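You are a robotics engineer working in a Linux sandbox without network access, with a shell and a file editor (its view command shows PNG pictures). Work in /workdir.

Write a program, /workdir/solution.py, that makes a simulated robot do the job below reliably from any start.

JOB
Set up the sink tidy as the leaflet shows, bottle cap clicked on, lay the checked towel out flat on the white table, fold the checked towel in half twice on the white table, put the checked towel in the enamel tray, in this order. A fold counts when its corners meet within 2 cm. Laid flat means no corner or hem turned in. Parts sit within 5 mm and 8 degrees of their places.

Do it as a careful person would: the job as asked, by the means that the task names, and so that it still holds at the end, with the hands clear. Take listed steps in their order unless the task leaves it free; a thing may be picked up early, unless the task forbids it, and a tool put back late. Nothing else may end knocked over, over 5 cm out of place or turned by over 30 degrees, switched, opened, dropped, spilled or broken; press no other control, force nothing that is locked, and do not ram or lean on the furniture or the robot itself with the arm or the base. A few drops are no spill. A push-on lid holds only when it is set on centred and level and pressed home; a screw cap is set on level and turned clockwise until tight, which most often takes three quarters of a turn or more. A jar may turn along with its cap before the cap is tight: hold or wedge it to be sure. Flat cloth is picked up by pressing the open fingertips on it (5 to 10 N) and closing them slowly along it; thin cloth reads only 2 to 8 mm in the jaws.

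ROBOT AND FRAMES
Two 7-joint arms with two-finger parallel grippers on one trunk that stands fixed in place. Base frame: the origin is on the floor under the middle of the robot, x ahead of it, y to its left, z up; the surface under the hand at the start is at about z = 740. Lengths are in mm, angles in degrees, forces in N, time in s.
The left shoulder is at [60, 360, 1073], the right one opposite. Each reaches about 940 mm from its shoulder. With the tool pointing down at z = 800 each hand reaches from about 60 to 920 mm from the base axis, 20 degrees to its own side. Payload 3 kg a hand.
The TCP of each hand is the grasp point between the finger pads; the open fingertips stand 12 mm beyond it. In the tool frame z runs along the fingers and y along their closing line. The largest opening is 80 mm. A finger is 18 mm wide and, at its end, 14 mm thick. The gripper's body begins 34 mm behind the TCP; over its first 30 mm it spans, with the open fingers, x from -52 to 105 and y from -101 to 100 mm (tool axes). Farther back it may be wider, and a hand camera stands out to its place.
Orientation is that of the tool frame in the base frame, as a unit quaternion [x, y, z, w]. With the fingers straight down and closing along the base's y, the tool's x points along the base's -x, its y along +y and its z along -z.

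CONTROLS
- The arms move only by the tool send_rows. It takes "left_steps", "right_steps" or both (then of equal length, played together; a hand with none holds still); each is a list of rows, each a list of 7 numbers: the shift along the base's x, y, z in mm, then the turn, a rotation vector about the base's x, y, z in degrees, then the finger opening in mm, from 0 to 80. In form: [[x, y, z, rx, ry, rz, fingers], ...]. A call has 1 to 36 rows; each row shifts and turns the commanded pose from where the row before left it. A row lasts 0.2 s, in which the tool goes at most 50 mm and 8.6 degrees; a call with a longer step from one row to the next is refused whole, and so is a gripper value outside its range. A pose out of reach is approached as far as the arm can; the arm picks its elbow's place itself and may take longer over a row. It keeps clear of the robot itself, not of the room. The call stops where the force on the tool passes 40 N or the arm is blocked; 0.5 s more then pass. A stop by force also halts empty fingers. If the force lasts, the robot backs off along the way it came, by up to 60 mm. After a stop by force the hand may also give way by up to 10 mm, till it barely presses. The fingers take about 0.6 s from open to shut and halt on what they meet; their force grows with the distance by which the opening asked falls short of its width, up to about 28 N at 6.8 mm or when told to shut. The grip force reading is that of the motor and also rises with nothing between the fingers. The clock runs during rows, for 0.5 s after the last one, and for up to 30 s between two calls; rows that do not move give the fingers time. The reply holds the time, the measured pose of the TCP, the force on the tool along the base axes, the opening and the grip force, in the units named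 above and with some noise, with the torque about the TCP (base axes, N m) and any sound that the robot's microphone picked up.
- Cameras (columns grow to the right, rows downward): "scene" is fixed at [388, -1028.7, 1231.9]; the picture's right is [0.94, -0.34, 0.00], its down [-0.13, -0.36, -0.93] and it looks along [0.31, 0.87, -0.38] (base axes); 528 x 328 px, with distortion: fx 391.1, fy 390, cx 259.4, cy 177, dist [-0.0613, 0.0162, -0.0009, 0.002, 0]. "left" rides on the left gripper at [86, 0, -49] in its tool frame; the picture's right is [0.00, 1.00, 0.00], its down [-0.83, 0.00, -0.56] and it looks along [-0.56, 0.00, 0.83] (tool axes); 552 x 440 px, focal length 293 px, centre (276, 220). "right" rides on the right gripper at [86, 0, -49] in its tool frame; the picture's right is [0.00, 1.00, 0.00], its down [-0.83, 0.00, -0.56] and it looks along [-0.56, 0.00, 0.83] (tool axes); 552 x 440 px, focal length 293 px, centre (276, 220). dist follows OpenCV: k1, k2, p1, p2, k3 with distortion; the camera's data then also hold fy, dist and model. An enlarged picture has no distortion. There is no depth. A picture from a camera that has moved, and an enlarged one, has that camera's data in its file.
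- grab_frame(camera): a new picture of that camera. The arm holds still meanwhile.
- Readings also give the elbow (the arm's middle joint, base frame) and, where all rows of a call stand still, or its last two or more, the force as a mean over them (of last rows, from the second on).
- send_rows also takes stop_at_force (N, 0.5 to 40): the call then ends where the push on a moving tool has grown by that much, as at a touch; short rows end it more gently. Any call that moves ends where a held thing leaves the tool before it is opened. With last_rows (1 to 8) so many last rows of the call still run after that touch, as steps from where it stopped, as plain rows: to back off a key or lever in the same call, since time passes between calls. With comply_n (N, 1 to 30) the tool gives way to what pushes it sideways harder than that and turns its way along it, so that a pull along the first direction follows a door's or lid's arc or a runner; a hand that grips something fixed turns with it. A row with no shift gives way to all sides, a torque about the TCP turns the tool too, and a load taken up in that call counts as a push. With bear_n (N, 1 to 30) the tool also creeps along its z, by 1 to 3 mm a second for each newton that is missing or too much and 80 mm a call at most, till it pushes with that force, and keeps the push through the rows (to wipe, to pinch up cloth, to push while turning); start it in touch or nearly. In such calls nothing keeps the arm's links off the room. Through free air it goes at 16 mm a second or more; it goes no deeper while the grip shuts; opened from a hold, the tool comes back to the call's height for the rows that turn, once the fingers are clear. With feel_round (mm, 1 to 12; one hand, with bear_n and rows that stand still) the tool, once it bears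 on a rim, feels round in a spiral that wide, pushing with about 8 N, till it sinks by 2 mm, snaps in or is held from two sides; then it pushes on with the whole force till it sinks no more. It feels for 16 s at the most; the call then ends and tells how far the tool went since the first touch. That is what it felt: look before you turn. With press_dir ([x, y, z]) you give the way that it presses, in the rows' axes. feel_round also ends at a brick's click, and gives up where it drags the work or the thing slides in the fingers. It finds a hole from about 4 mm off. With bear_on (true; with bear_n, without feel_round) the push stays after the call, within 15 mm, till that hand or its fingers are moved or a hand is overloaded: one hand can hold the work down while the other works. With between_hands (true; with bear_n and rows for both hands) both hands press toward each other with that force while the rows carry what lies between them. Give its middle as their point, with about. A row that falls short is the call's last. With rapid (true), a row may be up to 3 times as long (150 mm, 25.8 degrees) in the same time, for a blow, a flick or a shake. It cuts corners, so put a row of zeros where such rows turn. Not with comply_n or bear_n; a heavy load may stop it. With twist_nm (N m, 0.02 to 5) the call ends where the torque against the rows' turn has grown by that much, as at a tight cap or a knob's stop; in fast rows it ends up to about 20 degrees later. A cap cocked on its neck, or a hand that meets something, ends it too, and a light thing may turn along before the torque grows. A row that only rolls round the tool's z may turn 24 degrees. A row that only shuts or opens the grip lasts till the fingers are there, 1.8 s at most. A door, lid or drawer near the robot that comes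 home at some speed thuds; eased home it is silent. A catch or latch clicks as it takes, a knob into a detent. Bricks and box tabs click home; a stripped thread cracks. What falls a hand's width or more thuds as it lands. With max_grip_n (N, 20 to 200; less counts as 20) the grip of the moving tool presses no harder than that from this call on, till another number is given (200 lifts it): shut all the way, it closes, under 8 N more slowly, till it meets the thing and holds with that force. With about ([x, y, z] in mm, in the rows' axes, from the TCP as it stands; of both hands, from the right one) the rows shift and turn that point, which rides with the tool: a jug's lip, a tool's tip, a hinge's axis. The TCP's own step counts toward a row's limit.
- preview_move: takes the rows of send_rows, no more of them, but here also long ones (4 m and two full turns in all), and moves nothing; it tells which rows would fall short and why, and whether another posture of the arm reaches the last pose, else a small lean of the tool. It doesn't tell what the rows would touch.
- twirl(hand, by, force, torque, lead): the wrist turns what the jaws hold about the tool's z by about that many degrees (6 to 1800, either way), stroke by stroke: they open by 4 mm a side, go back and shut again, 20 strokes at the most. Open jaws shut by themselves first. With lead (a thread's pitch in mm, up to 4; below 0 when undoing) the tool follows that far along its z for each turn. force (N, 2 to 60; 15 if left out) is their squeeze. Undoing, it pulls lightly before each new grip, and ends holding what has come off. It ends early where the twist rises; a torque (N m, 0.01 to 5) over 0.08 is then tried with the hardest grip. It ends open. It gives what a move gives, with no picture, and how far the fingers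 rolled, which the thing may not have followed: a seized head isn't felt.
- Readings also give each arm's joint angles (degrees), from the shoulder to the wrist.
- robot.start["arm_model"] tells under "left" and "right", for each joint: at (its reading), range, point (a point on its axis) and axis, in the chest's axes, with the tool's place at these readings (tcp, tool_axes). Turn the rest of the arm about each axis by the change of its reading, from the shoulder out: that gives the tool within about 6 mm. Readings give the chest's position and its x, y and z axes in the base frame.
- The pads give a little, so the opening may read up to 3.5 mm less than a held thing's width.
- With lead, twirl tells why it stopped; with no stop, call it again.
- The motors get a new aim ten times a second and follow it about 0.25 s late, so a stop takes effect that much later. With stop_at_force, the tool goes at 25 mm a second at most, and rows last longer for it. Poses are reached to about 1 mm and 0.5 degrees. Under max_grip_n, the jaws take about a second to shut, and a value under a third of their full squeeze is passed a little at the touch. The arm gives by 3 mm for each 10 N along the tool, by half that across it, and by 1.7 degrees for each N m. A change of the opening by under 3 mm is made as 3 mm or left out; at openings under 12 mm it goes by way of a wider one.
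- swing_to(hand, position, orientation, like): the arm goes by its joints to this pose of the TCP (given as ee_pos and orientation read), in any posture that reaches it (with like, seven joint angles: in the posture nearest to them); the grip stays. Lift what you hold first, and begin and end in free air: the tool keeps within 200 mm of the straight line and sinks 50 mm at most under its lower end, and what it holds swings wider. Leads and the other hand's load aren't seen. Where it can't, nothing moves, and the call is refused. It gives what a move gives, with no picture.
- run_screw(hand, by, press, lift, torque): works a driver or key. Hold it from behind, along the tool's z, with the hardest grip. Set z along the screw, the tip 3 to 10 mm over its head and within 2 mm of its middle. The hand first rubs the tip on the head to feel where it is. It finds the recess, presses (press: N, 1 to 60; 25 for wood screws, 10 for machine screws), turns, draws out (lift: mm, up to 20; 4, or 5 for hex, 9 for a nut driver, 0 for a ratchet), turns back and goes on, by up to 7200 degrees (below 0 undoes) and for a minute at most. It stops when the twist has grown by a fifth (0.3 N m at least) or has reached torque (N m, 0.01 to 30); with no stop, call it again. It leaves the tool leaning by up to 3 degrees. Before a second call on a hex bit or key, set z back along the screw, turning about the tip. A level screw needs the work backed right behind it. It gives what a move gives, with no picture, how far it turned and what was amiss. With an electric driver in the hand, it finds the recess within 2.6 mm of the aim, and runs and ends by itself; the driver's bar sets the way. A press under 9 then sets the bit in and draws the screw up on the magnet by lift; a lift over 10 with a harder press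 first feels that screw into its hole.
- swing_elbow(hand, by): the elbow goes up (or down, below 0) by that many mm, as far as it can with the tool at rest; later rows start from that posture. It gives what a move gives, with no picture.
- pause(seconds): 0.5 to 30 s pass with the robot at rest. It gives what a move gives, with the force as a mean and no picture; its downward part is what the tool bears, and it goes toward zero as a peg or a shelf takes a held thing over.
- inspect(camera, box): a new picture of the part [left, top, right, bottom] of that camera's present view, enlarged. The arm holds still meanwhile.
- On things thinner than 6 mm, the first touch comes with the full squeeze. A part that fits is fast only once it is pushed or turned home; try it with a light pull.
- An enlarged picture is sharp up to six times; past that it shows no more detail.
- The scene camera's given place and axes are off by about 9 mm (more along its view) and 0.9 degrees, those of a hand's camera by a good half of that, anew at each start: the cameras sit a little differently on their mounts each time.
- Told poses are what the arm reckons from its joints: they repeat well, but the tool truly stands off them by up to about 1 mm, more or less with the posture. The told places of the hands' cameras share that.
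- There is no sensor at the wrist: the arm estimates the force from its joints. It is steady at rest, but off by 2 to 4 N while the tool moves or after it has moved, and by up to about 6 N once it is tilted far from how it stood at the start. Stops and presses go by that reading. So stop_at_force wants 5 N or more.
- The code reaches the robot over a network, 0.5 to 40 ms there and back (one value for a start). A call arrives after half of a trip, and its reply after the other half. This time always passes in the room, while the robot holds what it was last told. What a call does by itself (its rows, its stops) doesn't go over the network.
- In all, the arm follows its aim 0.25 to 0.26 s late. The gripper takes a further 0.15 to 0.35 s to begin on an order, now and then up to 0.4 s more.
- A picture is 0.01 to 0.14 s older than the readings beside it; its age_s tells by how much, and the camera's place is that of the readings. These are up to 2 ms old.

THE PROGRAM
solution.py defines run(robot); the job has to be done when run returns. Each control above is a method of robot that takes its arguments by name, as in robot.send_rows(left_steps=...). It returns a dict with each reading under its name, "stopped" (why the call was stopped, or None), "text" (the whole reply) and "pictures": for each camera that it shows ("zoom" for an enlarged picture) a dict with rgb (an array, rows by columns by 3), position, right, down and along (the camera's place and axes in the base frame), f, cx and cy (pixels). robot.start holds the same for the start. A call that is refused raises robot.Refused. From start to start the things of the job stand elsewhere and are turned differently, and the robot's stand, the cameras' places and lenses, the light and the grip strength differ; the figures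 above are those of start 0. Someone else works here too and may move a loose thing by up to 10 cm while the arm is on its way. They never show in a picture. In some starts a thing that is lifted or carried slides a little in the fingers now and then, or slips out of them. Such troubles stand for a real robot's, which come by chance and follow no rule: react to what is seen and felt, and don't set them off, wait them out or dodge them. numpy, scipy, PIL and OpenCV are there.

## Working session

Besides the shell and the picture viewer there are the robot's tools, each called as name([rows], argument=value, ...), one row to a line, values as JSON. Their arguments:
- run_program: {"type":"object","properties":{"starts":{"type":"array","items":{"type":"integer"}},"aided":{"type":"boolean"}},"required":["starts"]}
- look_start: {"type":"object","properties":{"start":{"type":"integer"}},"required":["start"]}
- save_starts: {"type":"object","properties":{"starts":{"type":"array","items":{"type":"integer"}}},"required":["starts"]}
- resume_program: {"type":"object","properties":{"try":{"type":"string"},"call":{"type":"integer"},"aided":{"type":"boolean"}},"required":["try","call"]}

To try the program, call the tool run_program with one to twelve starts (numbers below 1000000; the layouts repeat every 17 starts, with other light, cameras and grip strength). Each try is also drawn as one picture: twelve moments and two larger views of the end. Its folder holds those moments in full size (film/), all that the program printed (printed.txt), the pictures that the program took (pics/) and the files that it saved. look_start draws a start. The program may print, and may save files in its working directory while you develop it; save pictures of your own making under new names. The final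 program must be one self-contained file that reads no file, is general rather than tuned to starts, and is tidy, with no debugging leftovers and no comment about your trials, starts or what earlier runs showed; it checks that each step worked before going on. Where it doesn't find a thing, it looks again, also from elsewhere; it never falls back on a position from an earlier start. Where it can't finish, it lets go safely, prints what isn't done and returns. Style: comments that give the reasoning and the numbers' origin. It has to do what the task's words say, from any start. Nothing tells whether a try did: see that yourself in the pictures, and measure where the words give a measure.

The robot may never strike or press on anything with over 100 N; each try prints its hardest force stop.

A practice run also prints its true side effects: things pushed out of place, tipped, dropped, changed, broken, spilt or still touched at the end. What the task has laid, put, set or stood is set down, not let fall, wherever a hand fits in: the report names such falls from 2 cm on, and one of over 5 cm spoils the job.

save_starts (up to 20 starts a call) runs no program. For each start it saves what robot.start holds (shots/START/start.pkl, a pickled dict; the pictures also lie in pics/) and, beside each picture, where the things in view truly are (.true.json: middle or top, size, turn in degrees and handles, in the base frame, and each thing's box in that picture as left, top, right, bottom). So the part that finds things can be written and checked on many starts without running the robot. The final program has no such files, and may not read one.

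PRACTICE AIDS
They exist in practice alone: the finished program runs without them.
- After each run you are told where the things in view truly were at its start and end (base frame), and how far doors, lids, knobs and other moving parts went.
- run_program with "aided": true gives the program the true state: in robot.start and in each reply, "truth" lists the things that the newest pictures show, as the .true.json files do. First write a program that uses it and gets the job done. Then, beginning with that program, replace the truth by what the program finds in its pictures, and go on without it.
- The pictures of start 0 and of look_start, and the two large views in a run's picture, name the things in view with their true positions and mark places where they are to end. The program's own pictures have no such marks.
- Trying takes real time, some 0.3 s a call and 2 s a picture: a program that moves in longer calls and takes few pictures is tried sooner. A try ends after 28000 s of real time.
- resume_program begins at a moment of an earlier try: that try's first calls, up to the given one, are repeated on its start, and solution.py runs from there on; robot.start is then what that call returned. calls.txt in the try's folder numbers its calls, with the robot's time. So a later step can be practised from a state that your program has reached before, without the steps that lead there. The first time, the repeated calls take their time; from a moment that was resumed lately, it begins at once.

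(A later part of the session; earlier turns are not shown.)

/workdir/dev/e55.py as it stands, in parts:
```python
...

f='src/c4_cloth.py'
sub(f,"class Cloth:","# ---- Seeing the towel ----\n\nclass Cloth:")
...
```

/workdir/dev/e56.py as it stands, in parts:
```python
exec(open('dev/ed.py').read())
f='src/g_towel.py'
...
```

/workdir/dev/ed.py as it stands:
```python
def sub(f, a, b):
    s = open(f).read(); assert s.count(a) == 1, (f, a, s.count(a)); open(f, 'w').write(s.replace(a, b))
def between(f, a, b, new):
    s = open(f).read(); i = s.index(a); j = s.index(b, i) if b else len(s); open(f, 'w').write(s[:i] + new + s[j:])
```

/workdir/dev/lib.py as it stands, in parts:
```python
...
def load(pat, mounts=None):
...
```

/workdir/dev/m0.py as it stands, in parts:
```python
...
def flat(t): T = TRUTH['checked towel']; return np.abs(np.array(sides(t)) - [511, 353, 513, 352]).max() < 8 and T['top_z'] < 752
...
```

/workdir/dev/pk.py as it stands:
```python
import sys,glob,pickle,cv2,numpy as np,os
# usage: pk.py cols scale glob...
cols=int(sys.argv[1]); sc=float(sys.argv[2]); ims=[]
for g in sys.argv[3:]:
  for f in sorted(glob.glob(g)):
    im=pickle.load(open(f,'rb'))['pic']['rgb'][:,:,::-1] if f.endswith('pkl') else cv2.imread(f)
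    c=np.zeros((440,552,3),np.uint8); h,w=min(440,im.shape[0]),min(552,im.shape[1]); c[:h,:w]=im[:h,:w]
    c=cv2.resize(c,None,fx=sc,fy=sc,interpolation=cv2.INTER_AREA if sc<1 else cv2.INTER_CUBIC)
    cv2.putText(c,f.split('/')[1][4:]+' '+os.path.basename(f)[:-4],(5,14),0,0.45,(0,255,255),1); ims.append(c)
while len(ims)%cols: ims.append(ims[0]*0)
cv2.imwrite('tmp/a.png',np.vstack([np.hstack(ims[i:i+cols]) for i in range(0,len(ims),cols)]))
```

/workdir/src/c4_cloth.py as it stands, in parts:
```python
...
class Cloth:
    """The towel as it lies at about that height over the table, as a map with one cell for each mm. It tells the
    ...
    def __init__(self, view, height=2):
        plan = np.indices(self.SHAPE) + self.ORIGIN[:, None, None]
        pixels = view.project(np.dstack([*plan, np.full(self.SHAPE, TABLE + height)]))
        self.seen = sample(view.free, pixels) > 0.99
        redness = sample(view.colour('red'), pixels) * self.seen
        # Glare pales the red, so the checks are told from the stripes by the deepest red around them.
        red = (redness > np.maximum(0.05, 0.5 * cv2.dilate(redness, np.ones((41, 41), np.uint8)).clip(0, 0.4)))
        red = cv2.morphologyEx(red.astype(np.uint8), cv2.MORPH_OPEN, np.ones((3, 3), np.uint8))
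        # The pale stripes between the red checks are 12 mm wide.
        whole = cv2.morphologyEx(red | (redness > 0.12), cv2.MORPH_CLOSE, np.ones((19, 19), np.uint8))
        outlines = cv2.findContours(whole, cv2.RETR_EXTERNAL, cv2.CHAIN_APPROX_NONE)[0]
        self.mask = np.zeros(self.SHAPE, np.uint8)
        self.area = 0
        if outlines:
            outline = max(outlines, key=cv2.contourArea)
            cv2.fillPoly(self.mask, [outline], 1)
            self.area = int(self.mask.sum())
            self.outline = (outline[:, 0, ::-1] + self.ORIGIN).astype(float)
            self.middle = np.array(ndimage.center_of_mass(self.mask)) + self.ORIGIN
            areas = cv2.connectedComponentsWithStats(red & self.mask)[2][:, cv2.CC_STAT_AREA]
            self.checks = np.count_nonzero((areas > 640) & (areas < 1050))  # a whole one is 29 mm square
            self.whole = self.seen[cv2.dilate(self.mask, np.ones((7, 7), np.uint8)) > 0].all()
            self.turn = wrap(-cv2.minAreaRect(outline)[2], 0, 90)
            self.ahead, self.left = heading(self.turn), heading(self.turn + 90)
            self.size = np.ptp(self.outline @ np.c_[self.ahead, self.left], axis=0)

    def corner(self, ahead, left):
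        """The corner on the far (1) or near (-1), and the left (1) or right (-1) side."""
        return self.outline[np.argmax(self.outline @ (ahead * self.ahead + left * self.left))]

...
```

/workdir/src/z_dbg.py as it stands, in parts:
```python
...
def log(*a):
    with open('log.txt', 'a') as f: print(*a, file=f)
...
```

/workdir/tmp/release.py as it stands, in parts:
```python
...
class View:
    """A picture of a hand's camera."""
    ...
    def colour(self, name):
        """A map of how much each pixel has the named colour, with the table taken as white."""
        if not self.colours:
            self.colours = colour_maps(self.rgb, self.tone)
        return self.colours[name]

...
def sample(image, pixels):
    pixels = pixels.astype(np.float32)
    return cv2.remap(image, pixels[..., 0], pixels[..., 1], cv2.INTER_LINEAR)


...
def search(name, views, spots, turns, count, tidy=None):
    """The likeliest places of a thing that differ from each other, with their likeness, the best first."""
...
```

resume_program(try="055_start75", call=231, aided=true)

```text
start 75: the program ran to its end; ended at 560 s after 54 calls; force stops 0; side effects: none; picture: runs/064_start75/film.png
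truly, at the start (base frame, mm): sink tidy middle [502.0, -379.0, 756.0], turned -31.0 degrees; dish sponge middle [674.0, -426.0, 769.0], turned 11.0 degrees; brush cup middle [532.0, -203.0, 773.0], turned -119.0 degrees; pot brush middle [433.0, -514.0, 790.0], turned 130.0 degrees; soap bottle middle [699.0, -209.0, 797.0], turned -104.0 degrees; bottle cap middle [743.0, -335.0, 753.0], turned -171.0 degrees; checked towel middle [579.0, 33.0, 753.0], its own corners [[400.0, -35.0, 741.0], [715.0, -116.0, 741.0], [758.0, 95.0, 746.0], [443.0, 183.0, 741.0]], 39% lying open; white table top [725.0, 20.0, 740.0], turned 90.0 degrees; towel tray top [568.0, 336.0, 744.0], turned -77.0 degrees; enamel tray middle [568.0, 336.0, 754.0], turned -77.0 degrees
truly, at the end (base frame, mm): sink tidy middle [502.0, -379.0, 756.0], turned -31.0 degrees; dish sponge middle [521.0, -347.0, 775.0], turned -31.0 degrees; brush cup middle [461.0, -372.0, 779.0], turned -140.0 degrees; pot brush middle [460.0, -371.0, 800.0], turned 149.0 degrees; soap bottle middle [527.0, -413.0, 803.0], turned -33.0 degrees; bottle cap middle [527.0, -413.0, 860.0], turned 172.0 degrees; checked towel middle [490.0, 310.0, 748.0], its own corners [[416.0, 183.0, 746.0], [412.0, 184.0, 745.0], [396.0, 192.0, 745.0], [416.0, 186.0, 750.0]], 27% lying open; white table top [725.0, 20.0, 740.0], turned 90.0 degrees; enamel tray middle [496.0, 319.0, 754.0], turned 0.0 degrees
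75 [8.1, 2.5, 2.5] before 8 after 25 shift [[-1, 1, 0], [-6, 21, -1], [3, 3, 4]]
tug [2.5, 2.5, 2.5] 759.6878787878788 before 25 [[2, -2, 1], [-1, 22, 5], [4, 1, 9]] after 16 [[3, -2, 1], [-10, 7, 0], [4, 1, 5]]
tug [2.5, 2.5, 2.5] 759.6878787878788 before 16 [[3, -2, 1], [-10, 7, 0], [4, 1, 5]] after 16 [[4, -2, 1], [-9, 7, 0], [4, 1, 4]]
tug [2.5, 2.5, 2.5] 757.9818181818182 before 16 [[4, -2, 1], [-9, 7, 0], [4, 1, 4]] after 22 [[4, -1, 1], [-16, 8, 0], [4, 2, 5]]
```

```bash
cd /workdir && cut -c1-200 runs/064_start75/log.txt; python3 dev/pk.py 5 0.6 'runs/064_start75/00[3-9]*.pkl' 'runs/064_start75/01*.pkl'
```

```text
  [453] towel before [[401, -144, 742], [398, -141, 741], [403, -140, 747], [399, -143, 746]] 760.0 0.27 sides [4, 8, 5, 5] spread 8 w 23.8 80.1
  [462] towel run [[401, -144, 742], [398, -141, 741], [403, -140, 747], [399, -143, 746]] 760.0 0.27 sides [4, 8, 5, 5] spread 8 w 80.1 80.1
   cloth 42480 24 True [181. 253.] 0 [[401, -143], [568, -142], [568, 96], [391, 104]]
   bear 8 [[3.7], [3.2], [6.9]] [750.8]
  [497] towel lane_load [[409, 189, 746], [407, 191, 745], [406, 213, 750], [411, 192, 754]] 766.0 0.26 sides [3, 23, 22, 9] spread 25 w 80.1 80.1
   cloth 44409 21 True [180. 262.] 1 [[412, 190], [583, 200], [577, 438], [402, 446]]
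   bear 4 [[7.6]] [759.7]
  [507] towel borne [[409, 188, 746], [407, 190, 745], [405, 213, 748], [410, 192, 753]] 766.0 0.26 sides [3, 23, 22, 8] spread 25 w 58.0 80.1
  [510] towel shut [[420, 190, 746], [418, 192, 745], [423, 214, 749], [423, 194, 754]] 768.0 0.26 sides [3, 23, 21, 9] spread 24 w 2.5 80.1
  [519] towel opened [[417, 186, 746], [414, 188, 745], [404, 195, 745], [418, 189, 750]] 778.0 0.27 sides [4, 12, 16, 5] spread 16 w 65.5 80.1
   bear 4 [[5.5]] [759.7]
  [522] towel borne [[418, 186, 746], [415, 188, 745], [403, 194, 748], [419, 188, 747]] 778.0 0.27 sides [4, 14, 17, 2] spread 17 w 51.5 80.1
  [526] towel shut [[419, 187, 748], [414, 189, 745], [421, 195, 750], [422, 189, 749]] 779.0 0.25 sides [6, 10, 6, 4] spread 10 w 2.5 80.1
  [534] towel opened [[414, 185, 746], [410, 187, 745], [401, 194, 745], [414, 188, 749]] 778.0 0.27 sides [5, 11, 15, 4] spread 16 w 59.6 80.1
   bear 6 [[2.9], [6.3]] [758.0]
  [538] towel borne [[415, 185, 746], [411, 186, 745], [401, 194, 748], [415, 188, 747]] 778.0 0.27 sides [4, 13, 15, 3] spread 17 w 51.8 80.1
  [542] towel shut [[418, 186, 746], [415, 189, 745], [417, 194, 748], [421, 188, 748]] 780.0 0.26 sides [4, 6, 7, 4] spread 8 w 2.5 80.1
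  [560] towel opened [[416, 183, 746], [412, 184, 745], [396, 192, 745], [416, 186, 750]] 777.0 0.27 sides [4, 18, 21, 5] spread 22 w 59.6 80.1
```

View /workdir/tmp/a.png

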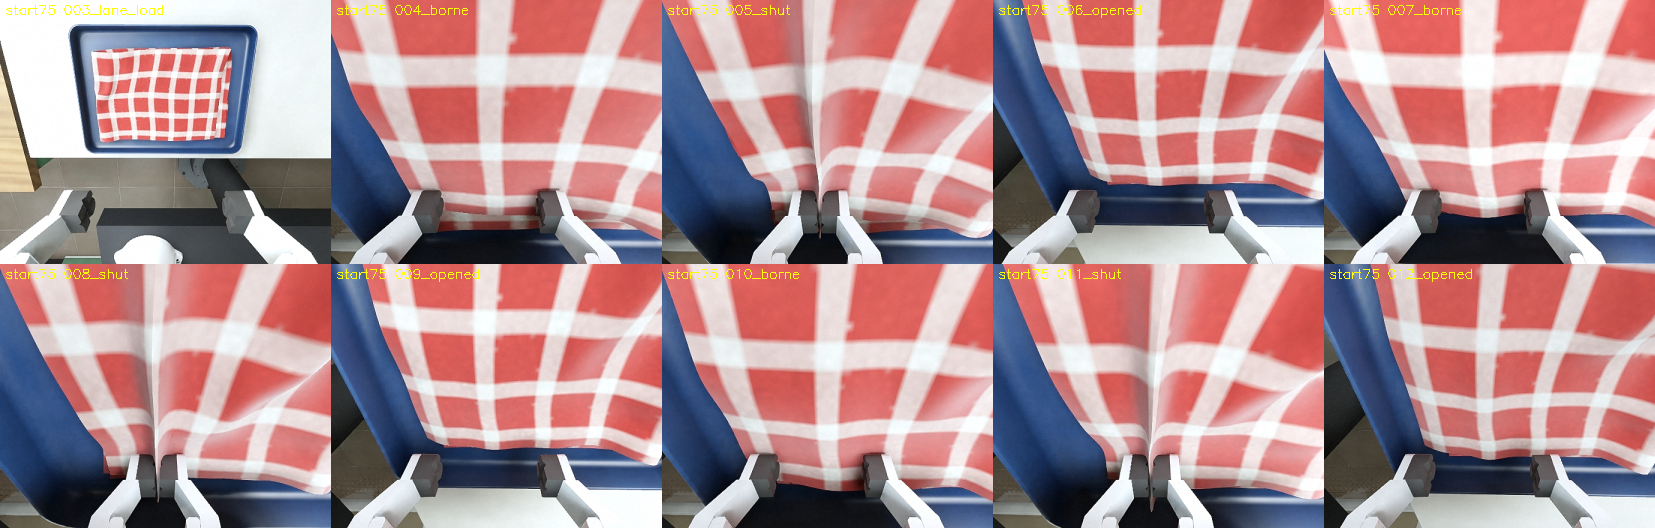

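```bash
cd /workdir && grep -n -A12 "tube 16" runs/053_start41/log.txt | cut -c1-210 | head -14;  grep -n -A9 "tube 16" runs/055_start76/log.txt | cut -c1-210; cat dev/lib.py | head -30; cat dev/cl2.py | head -40; grep -n "def look" -A12 src/e_room.py; ls runs/050_start0/*.pkl | tail -8
```

```text
115:   tube 16 7.0
116-  [456] towel load [[405, -151, 743], [401, -146, 741], [405, -158, 746], [408, -179, 743]] 760.0 0.28 sides [7, 14, 21, 28] spread 34 w 80.1 79.8
117-   cloth 44178 24 True [179. 271.] 4 [[410, -175], [569, -162], [547, 104], [385, 94]]
118-   bear 8 [[5.8], [8.0]] [751.9]
119-   tube 22 3.8
120-   dragged 1.8
121-  [493] towel load [[382, 187, 746], [378, 192, 745], [389, 252, 753], [387, 220, 769]] 770.0 0.25 sides [6, 62, 36, 41] spread 66 w 79.4 79.8
122-   cloth 42430 18 True [187. 246.] 1 [[385, 189], [555, 197], [552, 426], [369, 431]]
123-   confirm tray [4.6, -4.7, 0.4] 0.9 0.25
124-   rim 2.8
125-   confirm tray [1.9, 2.2, 0.3] 0.96 0.32
126-   tray [574.0, 338.0, 740.0, -76.0, 0.0, 0.0] [571.0, 338.0, 740.0, 284.0, 0.0, 0.0]
127-  [512] towel put_in_tray [[442, 422, 747], [446, 423, 745], [508, 428, 753], [476, 425, 769]] 769.0 0.25 sides [5, 63, 36, 41] spread 67 w 80.1 79.8
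124:   tube 16 7.8
125-   STOP stopped in row 5 (left hand): the held thing left the tool; the commanded pose is now the  [[533.0, 326.0, 790.0, -0.0, -0.0, -0.0]]
126-  [503] towel load [[439, 80, 743], [439, 86, 741], [440, 99, 750], [442, 89, 746]] 761.0 0.26 sides [6, 16, 11, 10] spread 20 w 79.9 79.6
127-   cloth 44250 23 True [183. 258.] 2 [[443, 83], [614, 90], [613, 336], [433, 334]]
128-   bear 8 [[0.1], [2.4], [5.5], [10.1]] [749.7]
129-   tube 22 5.4
130-   dragged 2.0
131-  [543] towel load [[447, 433, 748], [445, 438, 745], [449, 465, 754], [453, 444, 752]] 764.0 0.27 sides [6, 29, 21, 13] spread 33 w 79.9 79.6
132-   cloth 45713 22 True [181. 269.] 1 [[449, 434], [620, 443], [608, 693], [440, 696]]
133-   confirm tray [-3.8, 2.8, 0.3] 1.0 0.26
import glob,pickle,os,sys,time
for f in ['a_head']+[os.path.basename(g)[:-3] for g in sorted(glob.glob('/workdir/src/c*.py'))]:
    exec(compile(open(f'/workdir/src/{f}.py').read(),f,'exec'))
np.set_printoptions(precision=2,suppress=True,linewidth=170)
NAMES = {'tidy': 'sink tidy', 'sponge': 'dish sponge', 'cup': 'brush cup', 'brush': 'pot brush', 'bottle': 'soap bottle', 'cap': 'bottle cap', 'tray': 'enamel tray', 'leaflet': 'sink tidy leaflet'}
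def load(pat, mounts=None):
    out=[]
    for f in sorted(glob.glob(pat)):
        d=pickle.load(open(f,'rb')); s=d['state']
        h=min(HANDS,key=lambda h:np.linalg.norm(np.subtract(s[h+'_ee_pos'],d['pic']['position'])))
        v=View(d['pic'],s[h+'_grip_width'],mounts[h] if mounts else np.zeros(6)); v.hand=h; v.file=f; v.state=s; v.T={}; v.truth={t['name']:t for t in d['truth'] or []}
        for k,n in NAMES.items():
            t=v.truth.get(n)
            if t:
                p=np.array([*t['centre'][:2],t['foot_top_z'][0],t['yaw'],0,0],float)
                if k=='leaflet': p[:2]-=96*heading(p[3]+90)
                v.T[k]=p
        out.append(v)
    return out
def draw(v,name,place,others={},zoom=3,size=130):
    e=edges_of(name,to_own(place,v.eye)); P=to_base(place,e[:,:3]); sh=v.shows(P,{**{o:(a,2.0) for o,a in others.items()},name:(place,-0.8)})
    p=v.project(P); c=(p.min(0)+p.max(0))/2-size/2
    M=np.array([[zoom,0,-c[0]*zoom],[0,zoom,-c[1]*zoom]])
    im=cv2.warpAffine(np.ascontiguousarray((v.rgb*(0.6+0.4*v.free[...,None]))[:,:,::-1]).astype(np.uint8),M,(int(size*zoom),)*2,flags=cv2.INTER_CUBIC)
    for q,s in zip((p-c)*zoom,sh):
        if s: cv2.circle(im,tuple(np.round(q).astype(int)),1,(255,0,255),-1)
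    return im
def show(ims,cols):
    ims=list(ims)
    while len(ims)%cols: ims.append(ims[0]*0)
import sys, glob, pickle, re
exec(open('dev/lib.py').read())
for f in sorted(glob.glob(sys.argv[1])):
    t = open(f.rsplit('/',1)[0] + '/log.txt').read(); m = np.array(re.search(r'mount \[(.*?)\]', t).group(1).split(), float)
    d = pickle.load(open(f, 'rb')); v = View(d['pic'], 80, m); c = Cloth(v)
    t = [t for t in d['truth'] if t['name'] == 'checked towel'][0]; own = np.array(t['own_corners'])[:, :2]
    C = np.array([c.corner(*s) for s in ((-1, -1), (1, -1), (1, 1), (-1, 1))]); S = lambda C: np.linalg.norm(C - np.roll(C, -1, 0), axis=1)
    print(f[5:24], int(c.whole), c.area, len(c.squares), S(C).round().astype(int), S(own).round().astype(int), np.linalg.norm(C - own, axis=1).round().astype(int), t['top_z'])
25:    def look(self, hand):
26-        picture = self.rig.call('grab_frame', camera=hand)['pictures'][hand]
27-        keep(self.rig, picture)  #D
28-        return View(picture, self.rig.width(hand), self.mount[hand])
29-
30-    def way(self, hand, goal):
31-        """The corners of the lowest way to the goal that clears the things: up, across and down."""
32-        start = self.rig.aim[hand]
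33-        points = hand_points(max(self.rig.grip[hand], 40))
34-        for level in max(min(start[2], goal[2]), 830) + np.arange(0, 300, 15):
35-            ends = [at if at[2] >= level else leaned(hand, at_height(at, level)) for at in (start, goal)]
36-            if clearance(np.linspace(*ends, 14)[1:-1], points, self.things).min() > 20:
37-                break
runs/050_start0/020_stroked.pkl
runs/050_start0/021_stroked.pkl
runs/050_start0/022_stroked.pkl
runs/050_start0/023_stroked.pkl
runs/050_start0/024_fold2.pkl
runs/050_start0/026_tube.pkl
runs/050_start0/027_dragged.pkl
runs/050_start0/028_loaded.pkl
```

```bash
cd /workdir && python3 - <<'EOF'
exec(open('dev/ed.py').read())
f='src/c4_cloth.py'
sub(f,"""        self.seen = sample(view.free, pixels) > 0.99
        redness = sample(view.colour('red'), pixels) * self.seen
""","""        self.seen = sample(view.free, pixels) > 0.99
        self.redness = redness = sample(view.colour('red'), pixels) * self.seen
""")
EOF
cat > dev/lag.py <<'EOF'
exec(open('dev/lib.py').read())
fs=[]
for p in ('runs/05[35]*/*_fold_second.pkl','runs/05[35]*/*_load.pkl','runs/04[89]*/*_fold2.pkl','runs/050*/*_fold2.pkl','runs/04[89]*/*_loaded.pkl','runs/050*/*_loaded.pkl','runs/06*/*_lane_load.pkl'): fs+=sorted(glob.glob(p))
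out=[]
for f in fs:
    d=pickle.load(open(f,'rb')); t=[t for t in d['truth'] or [] if t['name']=='checked towel']
    if not t: continue
    own=np.array(t[0]['own_corners'])
    if max(np.linalg.norm(a-b) for a in own for b in own)>45: continue
    v=View(d['pic'],80,np.zeros(6)); c=Cloth(v,10 if 'load' in f else 8)
    if not c.area or not c.whole: continue
    k=c.corner(-1,-1)
    a=np.arange(-20,120); s=np.arange(-30,170)
    pts=k+a[:,None,None]*c.ahead+s[None,:,None]*c.left
    cells=np.round(pts-c.ORIGIN).astype(int)
    out.append(dict(f=f,own=own,k=k,ahead=c.ahead,left=c.left,red=c.redness[cells[...,0],cells[...,1]],mask=c.mask[cells[...,0],cells[...,1]]))
pickle.dump(out,open('tmp/lag.pkl','wb')); print(len(out))
ims=[]
for o in out[:48]:
    im=cv2.cvtColor((o['red'].clip(0,0.5)*500).astype(np.uint8),cv2.COLOR_GRAY2BGR)
    y=o['own'][:,:2]@o['left']; cv2.putText(im,f"{y[2]-y.min():.0f}",(2,12),0,0.45,(0,255,255),1); ims.append(im)
cv2.imwrite('tmp/a.png',np.vstack([np.hstack(ims[i:i+8]) for i in range(0,48,8)]))
EOF
time python3 dev/lag.py
```

```text
103
real	0m9.283s
user	0m8.952s
sys	0m1.071s
```

View /workdir/tmp/a.png

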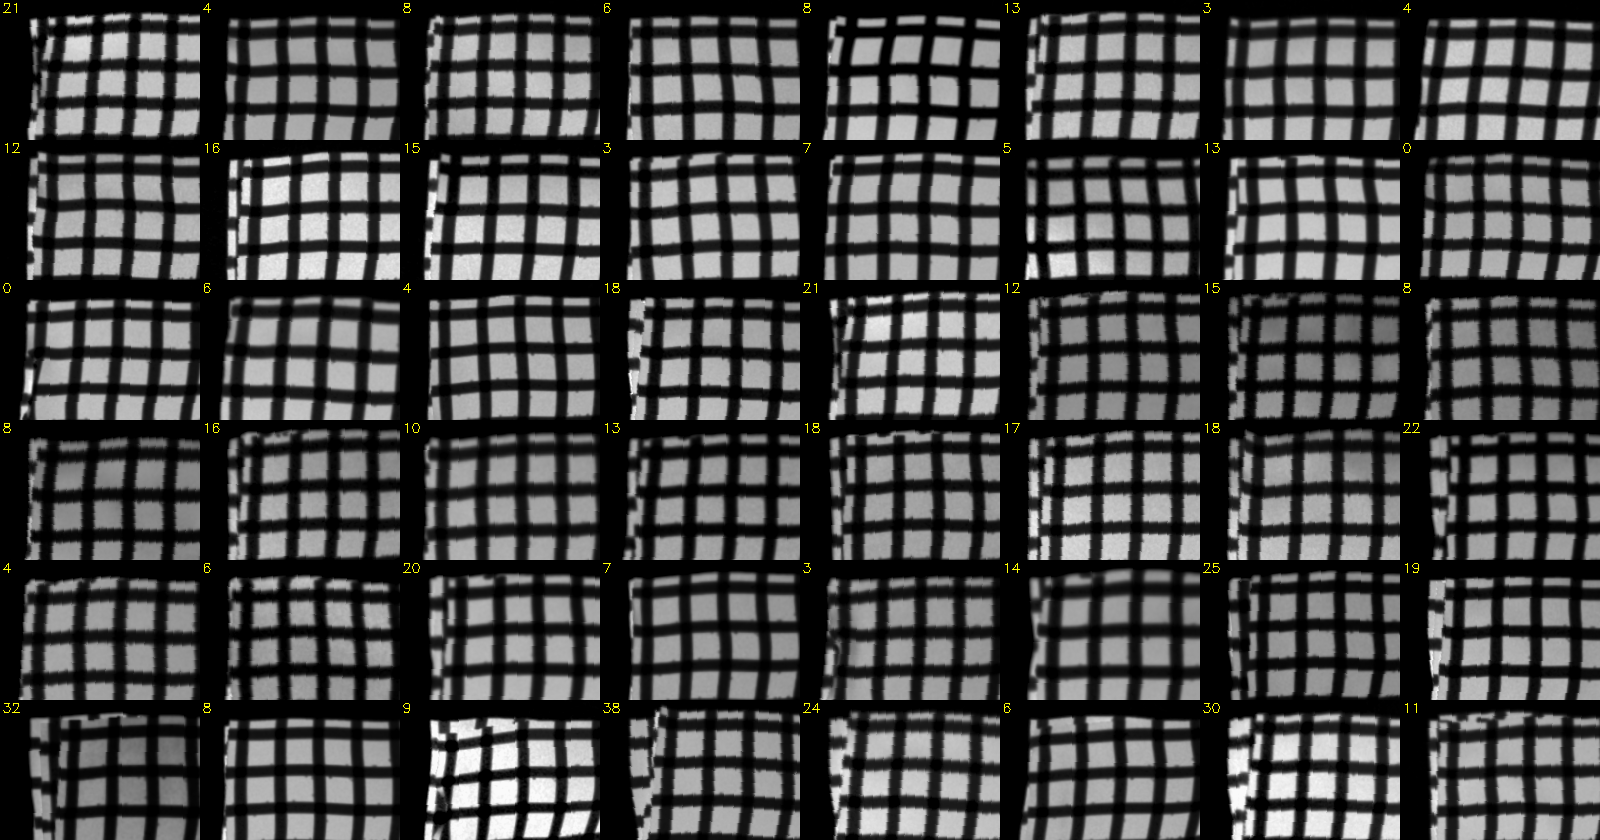

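```bash
cd /workdir && cat > dev/lag2.py <<'EOF'
import pickle,numpy as np
O=pickle.load(open('tmp/lag.pkl','rb'))
a=np.arange(-20,120); s=np.arange(-30,170)
T=np.array([(lambda y:y[2]-y.min())(o['own'][:,:2]@o['left']) for o in O])
def est(o,P,a0,a1,s0,n):
    A=(a>=a0)&(a<a1)
    p=o['red'][A].mean(0); m=o['mask'][A].mean(0)
    e=s[np.argmax(m>0.5)]
    S=(s>=e+s0)&(s<e+s0+n*P)
    z=((p[S]-p[S].mean())*np.exp(2j*np.pi*(s[S]-e)/P)).sum()
    return np.angle(z)/2/np.pi*P
for P in (41,42):
  for a0,a1 in ((5,45),(10,50),(20,50),(0,30)):
    for s0,n in ((20,1),(30,1),(40,1),(25,2),(40,2)):
        E=np.array([est(o,P,a0,a1,s0,n) for o in O])
        off=np.angle(np.exp(2j*np.pi*(E-T)/P).mean())/2/np.pi*P
        r=(E-T-off+P/2)%P-P/2
        print(P,a0,a1,s0,n,'off %.1f sd %.2f  >5: %d max %.0f'%(off,r.std(),(abs(r)>5).sum(),abs(r).max()))
EOF
python3 dev/lag2.py
```

```text
41 5 45 20 1 off -11.4 sd 2.73  >5: 9 max 9
41 5 45 30 1 off -11.9 sd 2.35  >5: 5 max 8
41 5 45 40 1 off -12.3 sd 2.44  >5: 5 max 9
41 5 45 25 2 off -12.9 sd 2.44  >5: 5 max 9
41 5 45 40 2 off -13.6 sd 2.61  >5: 5 max 9
41 10 50 20 1 off -11.5 sd 2.73  >5: 8 max 9
41 10 50 30 1 off -12.0 sd 2.33  >5: 5 max 9
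41 10 50 40 1 off -12.4 sd 2.42  >5: 5 max 9
41 10 50 25 2 off -13.0 sd 2.44  >5: 5 max 9
41 10 50 40 2 off -13.7 sd 2.60  >5: 5 max 9
41 20 50 20 1 off -11.6 sd 2.87  >5: 9 max 10
41 20 50 30 1 off -12.1 sd 2.38  >5: 5 max 9
41 20 50 40 1 off -12.4 sd 2.46  >5: 5 max 9
41 20 50 25 2 off -13.0 sd 2.45  >5: 5 max 9
41 20 50 40 2 off -13.6 sd 2.62  >5: 5 max 9
41 0 30 20 1 off -11.0 sd 2.89  >5: 8 max 11
41 0 30 30 1 off -11.7 sd 2.34  >5: 4 max 9
41 0 30 40 1 off -12.3 sd 2.81  >5: 3 max 15
41 0 30 25 2 off -12.7 sd 2.53  >5: 5 max 10
41 0 30 40 2 off -13.6 sd 2.92  >5: 6 max 14
42 5 45 20 1 off -12.3 sd 2.78  >5: 9 max 10
42 5 45 30 1 off -13.1 sd 2.41  >5: 5 max 8
42 5 45 40 1 off -13.7 sd 2.46  >5: 5 max 9
42 5 45 25 2 off -14.6 sd 2.49  >5: 5 max 9
42 5 45 40 2 off -15.6 sd 2.63  >5: 5 max 9
42 10 50 20 1 off -12.4 sd 2.77  >5: 8 max 10
42 10 50 30 1 off -13.3 sd 2.38  >5: 5 max 8
42 10 50 40 1 off -13.8 sd 2.43  >5: 5 max 9
42 10 50 25 2 off -14.6 sd 2.47  >5: 5 max 9
42 10 50 40 2 off -15.6 sd 2.62  >5: 5 max 9
42 20 50 20 1 off -12.5 sd 2.89  >5: 9 max 11
42 20 50 30 1 off -13.3 sd 2.41  >5: 5 max 8
42 20 50 40 1 off -13.8 sd 2.47  >5: 5 max 9
42 20 50 25 2 off -14.6 sd 2.47  >5: 5 max 9
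42 20 50 40 2 off -15.6 sd 2.64  >5: 5 max 9
42 0 30 20 1 off -12.0 sd 2.93  >5: 8 max 10
42 0 30 30 1 off -12.9 sd 2.39  >5: 4 max 9
42 0 30 40 1 off -13.7 sd 2.83  >5: 3 max 15
42 0 30 25 2 off -14.4 sd 2.56  >5: 7 max 10
42 0 30 40 2 off -15.6 sd 2.99  >5: 6 max 15
```

```bash
cd /workdir && cat >> dev/lag2.py <<'EOF'
P=41; E=np.array([est(o,P,5,45,30,1) for o in O]); L=(E+12+5)%P-5
sp=[max(np.linalg.norm(p-q) for p in o['own'] for q in o['own']) for o in O]
for i in np.argsort(L): 
    if L[i]<17 or abs(L[i]-T[i])>4: print(O[i]['f'][5:].replace('start','').replace('.pkl',''),'est %.0f true %.0f spread %.0f'%(L[i],T[i],sp[i]), '***' if abs(L[i]-T[i])>4.5 else '', end=' | ')
EOF
python3 dev/lag2.py | tail -1
```

```text
048_6/026_loaded est -5 true 37 spread 38 *** | 048_16/025_loaded est -2 true 42 spread 44 *** | 049_5/029_loaded est -0 true 38 spread 39 *** | 049_6/025_fold2 est 1 true 1 spread 43  | 049_3/028_loaded est 1 true 39 spread 39 *** | 055_70/068_fold_second est 2 true 5 spread 8  | 055_72/053_fold_second est 3 true 0 spread 8  | 055_73/053_fold_second est 3 true 0 spread 13  | 050_4/024_fold2 est 3 true 4 spread 18  | 055_75/053_fold_second est 3 true 4 spread 8  | 048_4/021_fold2 est 3 true 6 spread 42  | 053_50/052_fold_second est 3 true 3 spread 11  | 050_10/025_fold2 est 3 true 2 spread 15  | 050_6/026_fold2 est 4 true 0 spread 11  | 050_3/025_fold2 est 4 true 3 spread 18  | 055_68/067_fold_second est 4 true 3 spread 9  | 055_73/056_load est 5 true 3 spread 12  | 055_70/071_load est 5 true 6 spread 9  | 049_15/027_fold2 est 5 true 8 spread 14  | 053_51/055_fold_second est 5 true 4 spread 16  | 053_42/051_fold_second est 5 true 4 spread 10  | 049_7/025_fold2 est 6 true 8 spread 14  | 055_69/069_fold_second est 6 true 7 spread 9  | 055_74/056_fold_second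 est 6 true 6 spread 12  | 055_69/072_load est 6 true 4 spread 10  | 053_43/061_fold_second est 6 true 8 spread 19  | 055_72/056_load est 6 true 7 spread 9  | 048_13/023_fold2 est 6 true 9 spread 40  | 049_0/023_fold2 est 6 true 8 spread 9  | 048_10/022_fold2 est 7 true 8 spread 9  | 053_44/053_fold_second est 7 true 6 spread 8  | 050_0/024_fold2 est 7 true 7 spread 16  | 050_12/025_fold2 est 8 true 6 spread 15  | 053_50/055_load est 8 true 10 spread 13  | 053_44/056_load est 8 true 8 spread 11  | 049_1/025_fold2 est 8 true 11 spread 13  | 048_13/027_loaded est 9 true 13 spread 37  | 053_45/052_fold_second est 9 true 8 spread 15  | 049_12/023_fold2 est 10 true 12 spread 14  | 050_3/029_loaded est 10 true 11 spread 27  | 050_12/029_loaded est 10 true 7 spread 12  | 053_52/055_fold_second est 11 true 12 spread 15  | 050_0/028_loaded est 11 true 9 spread 9  | 053_45/055_load est 12 true 8 spread 13  | 055_71/055_fold_second est 12 true 13 spread 18  | 050_4/028_loaded est 12 true 12 spread 13  | 048_9/021_fold2 est 13 true 11 spread 18  | 048_4/025_loaded est 13 true 15 spread 38  | 049_12/027_loaded est 13 true 12 spread 13  | 050_2/026_fold2 est 13 true 14 spread 14  | 063_75/003_lane_load est 13 true 15 spread 16  | 053_42/054_load est 13 true 12 spread 12  | 053_43/064_load est 14 true 15 spread 20  | 049_7/029_loaded est 14 true 13 spread 16  | 053_46/055_fold_second est 14 true 13 spread 16  | 048_9/025_loaded est 14 true 11 spread 20  | 049_6/029_loaded est 15 true 10 spread 38  | 053_41/053_load est 15 true 21 spread 34 *** | 050_9/024_fold2 est 15 true 16 spread 19  | 050_5/026_fold2 est 15 true 14 spread 14  | 053_41/050_fold_second est 15 true 21 spread 34 *** | 055_74/059_load est 15 true 14 spread 14  | 050_6/030_loaded est 15 true 14 spread 15  | 053_51/058_load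 est 16 true 13 spread 16  | 050_16/027_fold2 est 16 true 16 spread 21  | 055_67/064_fold_second est 16 true 15 spread 18  | 062_75/003_lane_load est 17 true 16 spread 17  | 049_16/023_fold2 est 19 true 27 spread 31 *** | 049_16/027_loaded est 25 true 31 spread 33 *** | 048_16/021_fold2 est 32 true 38 spread 41 *** | 
```

```bash
cd /workdir && grep -n "flat?" runs/055_start65/log.txt | head -12; cat > dev/fl.py <<'EOF'
exec(open('dev/lib.py').read())
f=sorted(glob.glob('runs/055_start65/*_smooth.pkl'))[1]
d=pickle.load(open(f,'rb')); v=View(d['pic'],80,np.zeros(6)); c=Cloth(v,2)
r=c.redness; red=(r>np.maximum(0.05,0.5*cv2.dilate(r,np.ones((41,41),np.uint8)).clip(0,0.4)))
lo=(c.outline.min(0)-c.ORIGIN-10).astype(int); hi=(c.outline.max(0)-c.ORIGIN+10).astype(int)
S=np.s_[lo[0]:hi[0],lo[1]:hi[1]]
a=cv2.cvtColor((r[S].clip(0,0.5)*500).astype(np.uint8),cv2.COLOR_GRAY2BGR); b=cv2.cvtColor((red[S]*255).astype(np.uint8),cv2.COLOR_GRAY2BGR)
im=np.zeros((440,552+2*a.shape[1],3),np.uint8); im[:,:552]=d['pic']['rgb'][:,:,::-1]; im[:a.shape[0],552:]=np.hstack([a,b])
cv2.imwrite('tmp/a.png',im)
red = cv2.morphologyEx(red.astype(np.uint8), cv2.MORPH_OPEN, np.ones((3, 3), np.uint8))
print(sorted(cv2.connectedComponentsWithStats(red & c.mask)[2][:, cv2.CC_STAT_AREA].tolist()))
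EOF
python3 dev/fl.py
```

```text
105:   flat? [348.0, 509.0, 347.0, 507.0] 76 180882
112:   flat? [347.0, 510.0, 346.0, 505.0] 79 180415
124:   flat? [349.0, 512.0, 346.0, 507.0] 76 181138
131:   flat? [349.0, 512.0, 347.0, 506.0] 74 181132
145:   flat? [345.0, 510.0, 347.0, 508.0] 79 181116
152:   flat? [348.0, 512.0, 347.0, 506.0] 71 181061
164:   flat? [350.0, 512.0, 345.0, 507.0] 72 180768
171:   flat? [350.0, 512.0, 347.0, 507.0] 77 181075
183:   flat? [348.0, 511.0, 344.0, 508.0] 75 180369
190:   flat? [350.0, 512.0, 346.0, 508.0] 77 181262
[30, 47, 98, 123, 123, 129, 132, 142, 149, 150, 151, 156, 159, 161, 166, 167, 169, 171, 172, 178, 179, 184, 190, 239, 394, 395, 403, 404, 406, 411, 412, 414, 415, 417, 419, 419, 424, 429, 435, 439, 446, 446, 463, 483, 644, 644, 646, 647, 649, 650, 653, 654, 654, 658, 658, 659, 660, 661, 661, 662, 662, 666, 666, 667, 668, 669, 669, 669, 670, 670, 670, 671, 672, 673, 673, 673, 676, 676, 676, 677, 677, 678, 678, 678, 678, 679, 679, 679, 680, 680, 681, 682, 683, 684, 685, 686, 687, 688, 691, 691, 691, 692, 693, 694, 695, 695, 697, 697, 698, 700, 700, 701, 701, 705, 707, 707, 709, 710, 711, 713, 713, 714, 715, 717, 717, 719, 720, 726, 728, 730, 731, 734, 742, 742, 746, 747, 749, 751, 753, 760, 1046774]
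```

View /workdir/tmp/a.png

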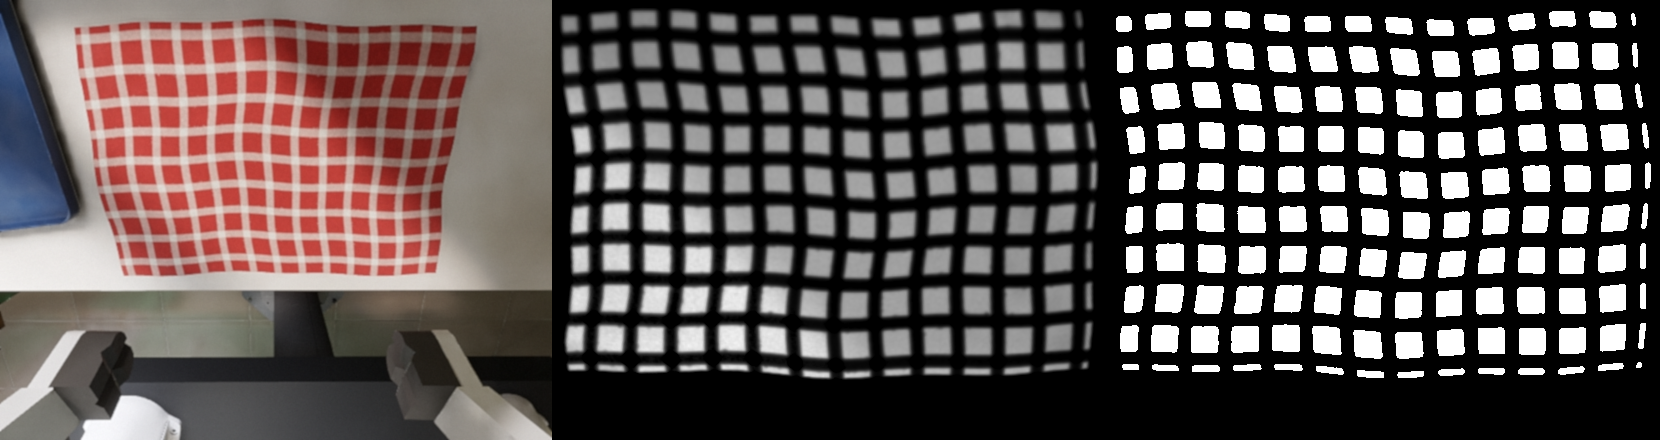

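```bash
cd /workdir && cat > dev/fl2.py <<'EOF'
exec(open('dev/lib.py').read())
fs=[]
for p in ('runs/05[35]*/*_smooth.pkl','runs/05[35]*/*_spread.pkl','runs/04[789]*/*_flat.pkl','runs/050*/*_flat.pkl','runs/04[5-9]*/*_spread.pkl'): fs+=sorted(glob.glob(p))
out=[]
for f in fs:
    d=pickle.load(open(f,'rb')); t=[t for t in d['truth'] or [] if t['name']=='checked towel']
    if not t: continue
    t=t[0]; own=np.array(t['own_corners'])
    m=re.search(r'mount \[(.*?)\]', open(f.rsplit('/',1)[0] + '/log.txt').read()) if (re:=__import__('re')) else None
    v=View(d['pic'],80,np.array(m.group(1).split(), float) if m else np.zeros(6)); c=Cloth(v,2)
    if not c.area or not c.whole or c.area<165000: continue
    r=c.redness; red=(r>np.maximum(0.05,0.5*cv2.dilate(r,np.ones((41,41),np.uint8)).clip(0,0.4)))
    red = cv2.morphologyEx(red.astype(np.uint8), cv2.MORPH_OPEN, np.ones((3, 3), np.uint8))
    A=cv2.connectedComponentsWithStats(red & c.mask)[2][1:, cv2.CC_STAT_AREA]
    C=np.array([c.corner(*s) for s in ((-1,-1),(1,-1),(1,1),(-1,1))]); S=np.linalg.norm(C-np.roll(C,-1,0),axis=1)
    k=c.corner(1,1); a=np.arange(-20,120); s=np.arange(-30,170)
    cells=np.round(k-a[:,None,None]*c.ahead-s[None,:,None]*c.left-c.ORIGIN).astype(int)
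    out.append(dict(f=f,A=A,S=S,area=c.area,checks=c.checks,open=t['lies_open'],top=t['top_z'],own=own,red=c.redness[cells[...,0],cells[...,1]],mask=c.mask[cells[...,0],cells[...,1]]))
pickle.dump(out,open('tmp/flat.pkl','wb')); print(len(out))
EOF
python3 dev/fl2.py; cat > dev/fl3.py <<'EOF'
import pickle,numpy as np
O=pickle.load(open('tmp/flat.pkl','rb'))
a=np.arange(-20,120); s=np.arange(-30,170)
def est(o,P=41,a0=5,a1=45,s0=30,n=1):
    A=(a>=a0)&(a<a1); p=o['red'][A].mean(0); m=o['mask'][A].mean(0); e=s[np.argmax(m>0.5)]; S=(s>=e+s0)&(s<e+s0+n*P)
    return np.angle(((p[S]-p[S].mean())*np.exp(2j*np.pi*(s[S]-e)/P)).sum())/2/np.pi*P
ph=[]
for o in sorted(O,key=lambda o:(o['open'],-o['top'])):
    A=o['A']; m=np.median(A[A>300]); sd=np.abs(o['S']+4-[354,515]*2).max()
    if o['open']>=0.99 and sd<9: ph.append(est(o))
    if sd<14: print(o['f'][5:].replace('start','')[:-4],o['open'],int(o['top']),'sd%.0f'%sd,o['area']//1000,'old',o['checks'],'med',int(m),'n',((A>0.8*m)&(A<1.25*m)).sum(),((A>0.85*m)&(A<1.2*m)).sum())
print(np.round(np.percentile(ph,[0,10,50,90,100]),1))
EOF
python3 dev/fl3.py | awk 'NR<=45 || NR%4==0' 
```

```text
57
047_12/011_spread 0.98 752 sd10 177 old 94 med 680 n 95 95
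045_16/019_spread 0.99 754 sd9 177 old 93 med 691 n 95 95
046_5/012_spread 1.0 751 sd14 176 old 95 med 690 n 95 95
053_50/045_smooth 1.0 747 sd10 180 old 93 med 683 n 96 96
055_67/057_smooth 1.0 747 sd13 186 old 96 med 758 n 96 96
055_71/048_smooth 1.0 747 sd6 182 old 96 med 688 n 96 96
053_45/045_smooth 1.0 746 sd13 186 old 96 med 736 n 96 96
053_47/052_smooth 1.0 746 sd11 175 old 92 med 692 n 96 96
053_52/048_smooth 1.0 746 sd2 180 old 96 med 733 n 96 96
055_65/049_smooth 1.0 746 sd8 187 old 94 med 675 n 96 96
055_65/059_smooth 1.0 746 sd8 187 old 95 med 679 n 96 96
055_65/062_smooth 1.0 746 sd9 187 old 94 med 676 n 96 96
055_65/064_smooth 1.0 746 sd10 187 old 95 med 678 n 96 96
055_65/069_smooth 1.0 746 sd9 187 old 94 med 676 n 96 96
055_66/049_smooth 1.0 746 sd5 181 old 96 med 742 n 96 96
055_73/046_smooth 1.0 746 sd8 178 old 95 med 709 n 96 96
055_74/049_smooth 1.0 746 sd6 184 old 96 med 692 n 96 96
053_42/044_smooth 1.0 745 sd3 183 old 96 med 722 n 96 96
053_46/045_smooth 1.0 745 sd5 179 old 95 med 681 n 96 96
053_46/046_smooth 1.0 745 sd6 178 old 63 med 646 n 96 96
053_46/048_smooth 1.0 745 sd5 179 old 93 med 684 n 96 96
055_65/047_smooth 1.0 745 sd6 187 old 96 med 678 n 96 96
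055_65/052_smooth 1.0 745 sd10 187 old 95 med 678 n 96 96
055_65/054_smooth 1.0 745 sd11 187 old 94 med 677 n 96 96
055_65/067_smooth 1.0 745 sd8 187 old 94 med 678 n 96 96
055_68/060_smooth 1.0 745 sd10 178 old 96 med 694 n 96 96
055_72/046_smooth 1.0 745 sd9 177 old 96 med 715 n 96 96
055_76/046_smooth 1.0 745 sd9 185 old 96 med 752 n 96 96
053_44/046_smooth 1.0 744 sd8 184 old 96 med 722 n 96 96
053_51/048_smooth 1.0 744 sd5 182 old 96 med 686 n 96 96
055_65/057_smooth 1.0 744 sd6 187 old 95 med 681 n 96 96
055_69/062_smooth 1.0 743 sd10 187 old 96 med 737 n 96 96
[-14.5 -12.  -10.5  -9.7  -9. ]
```

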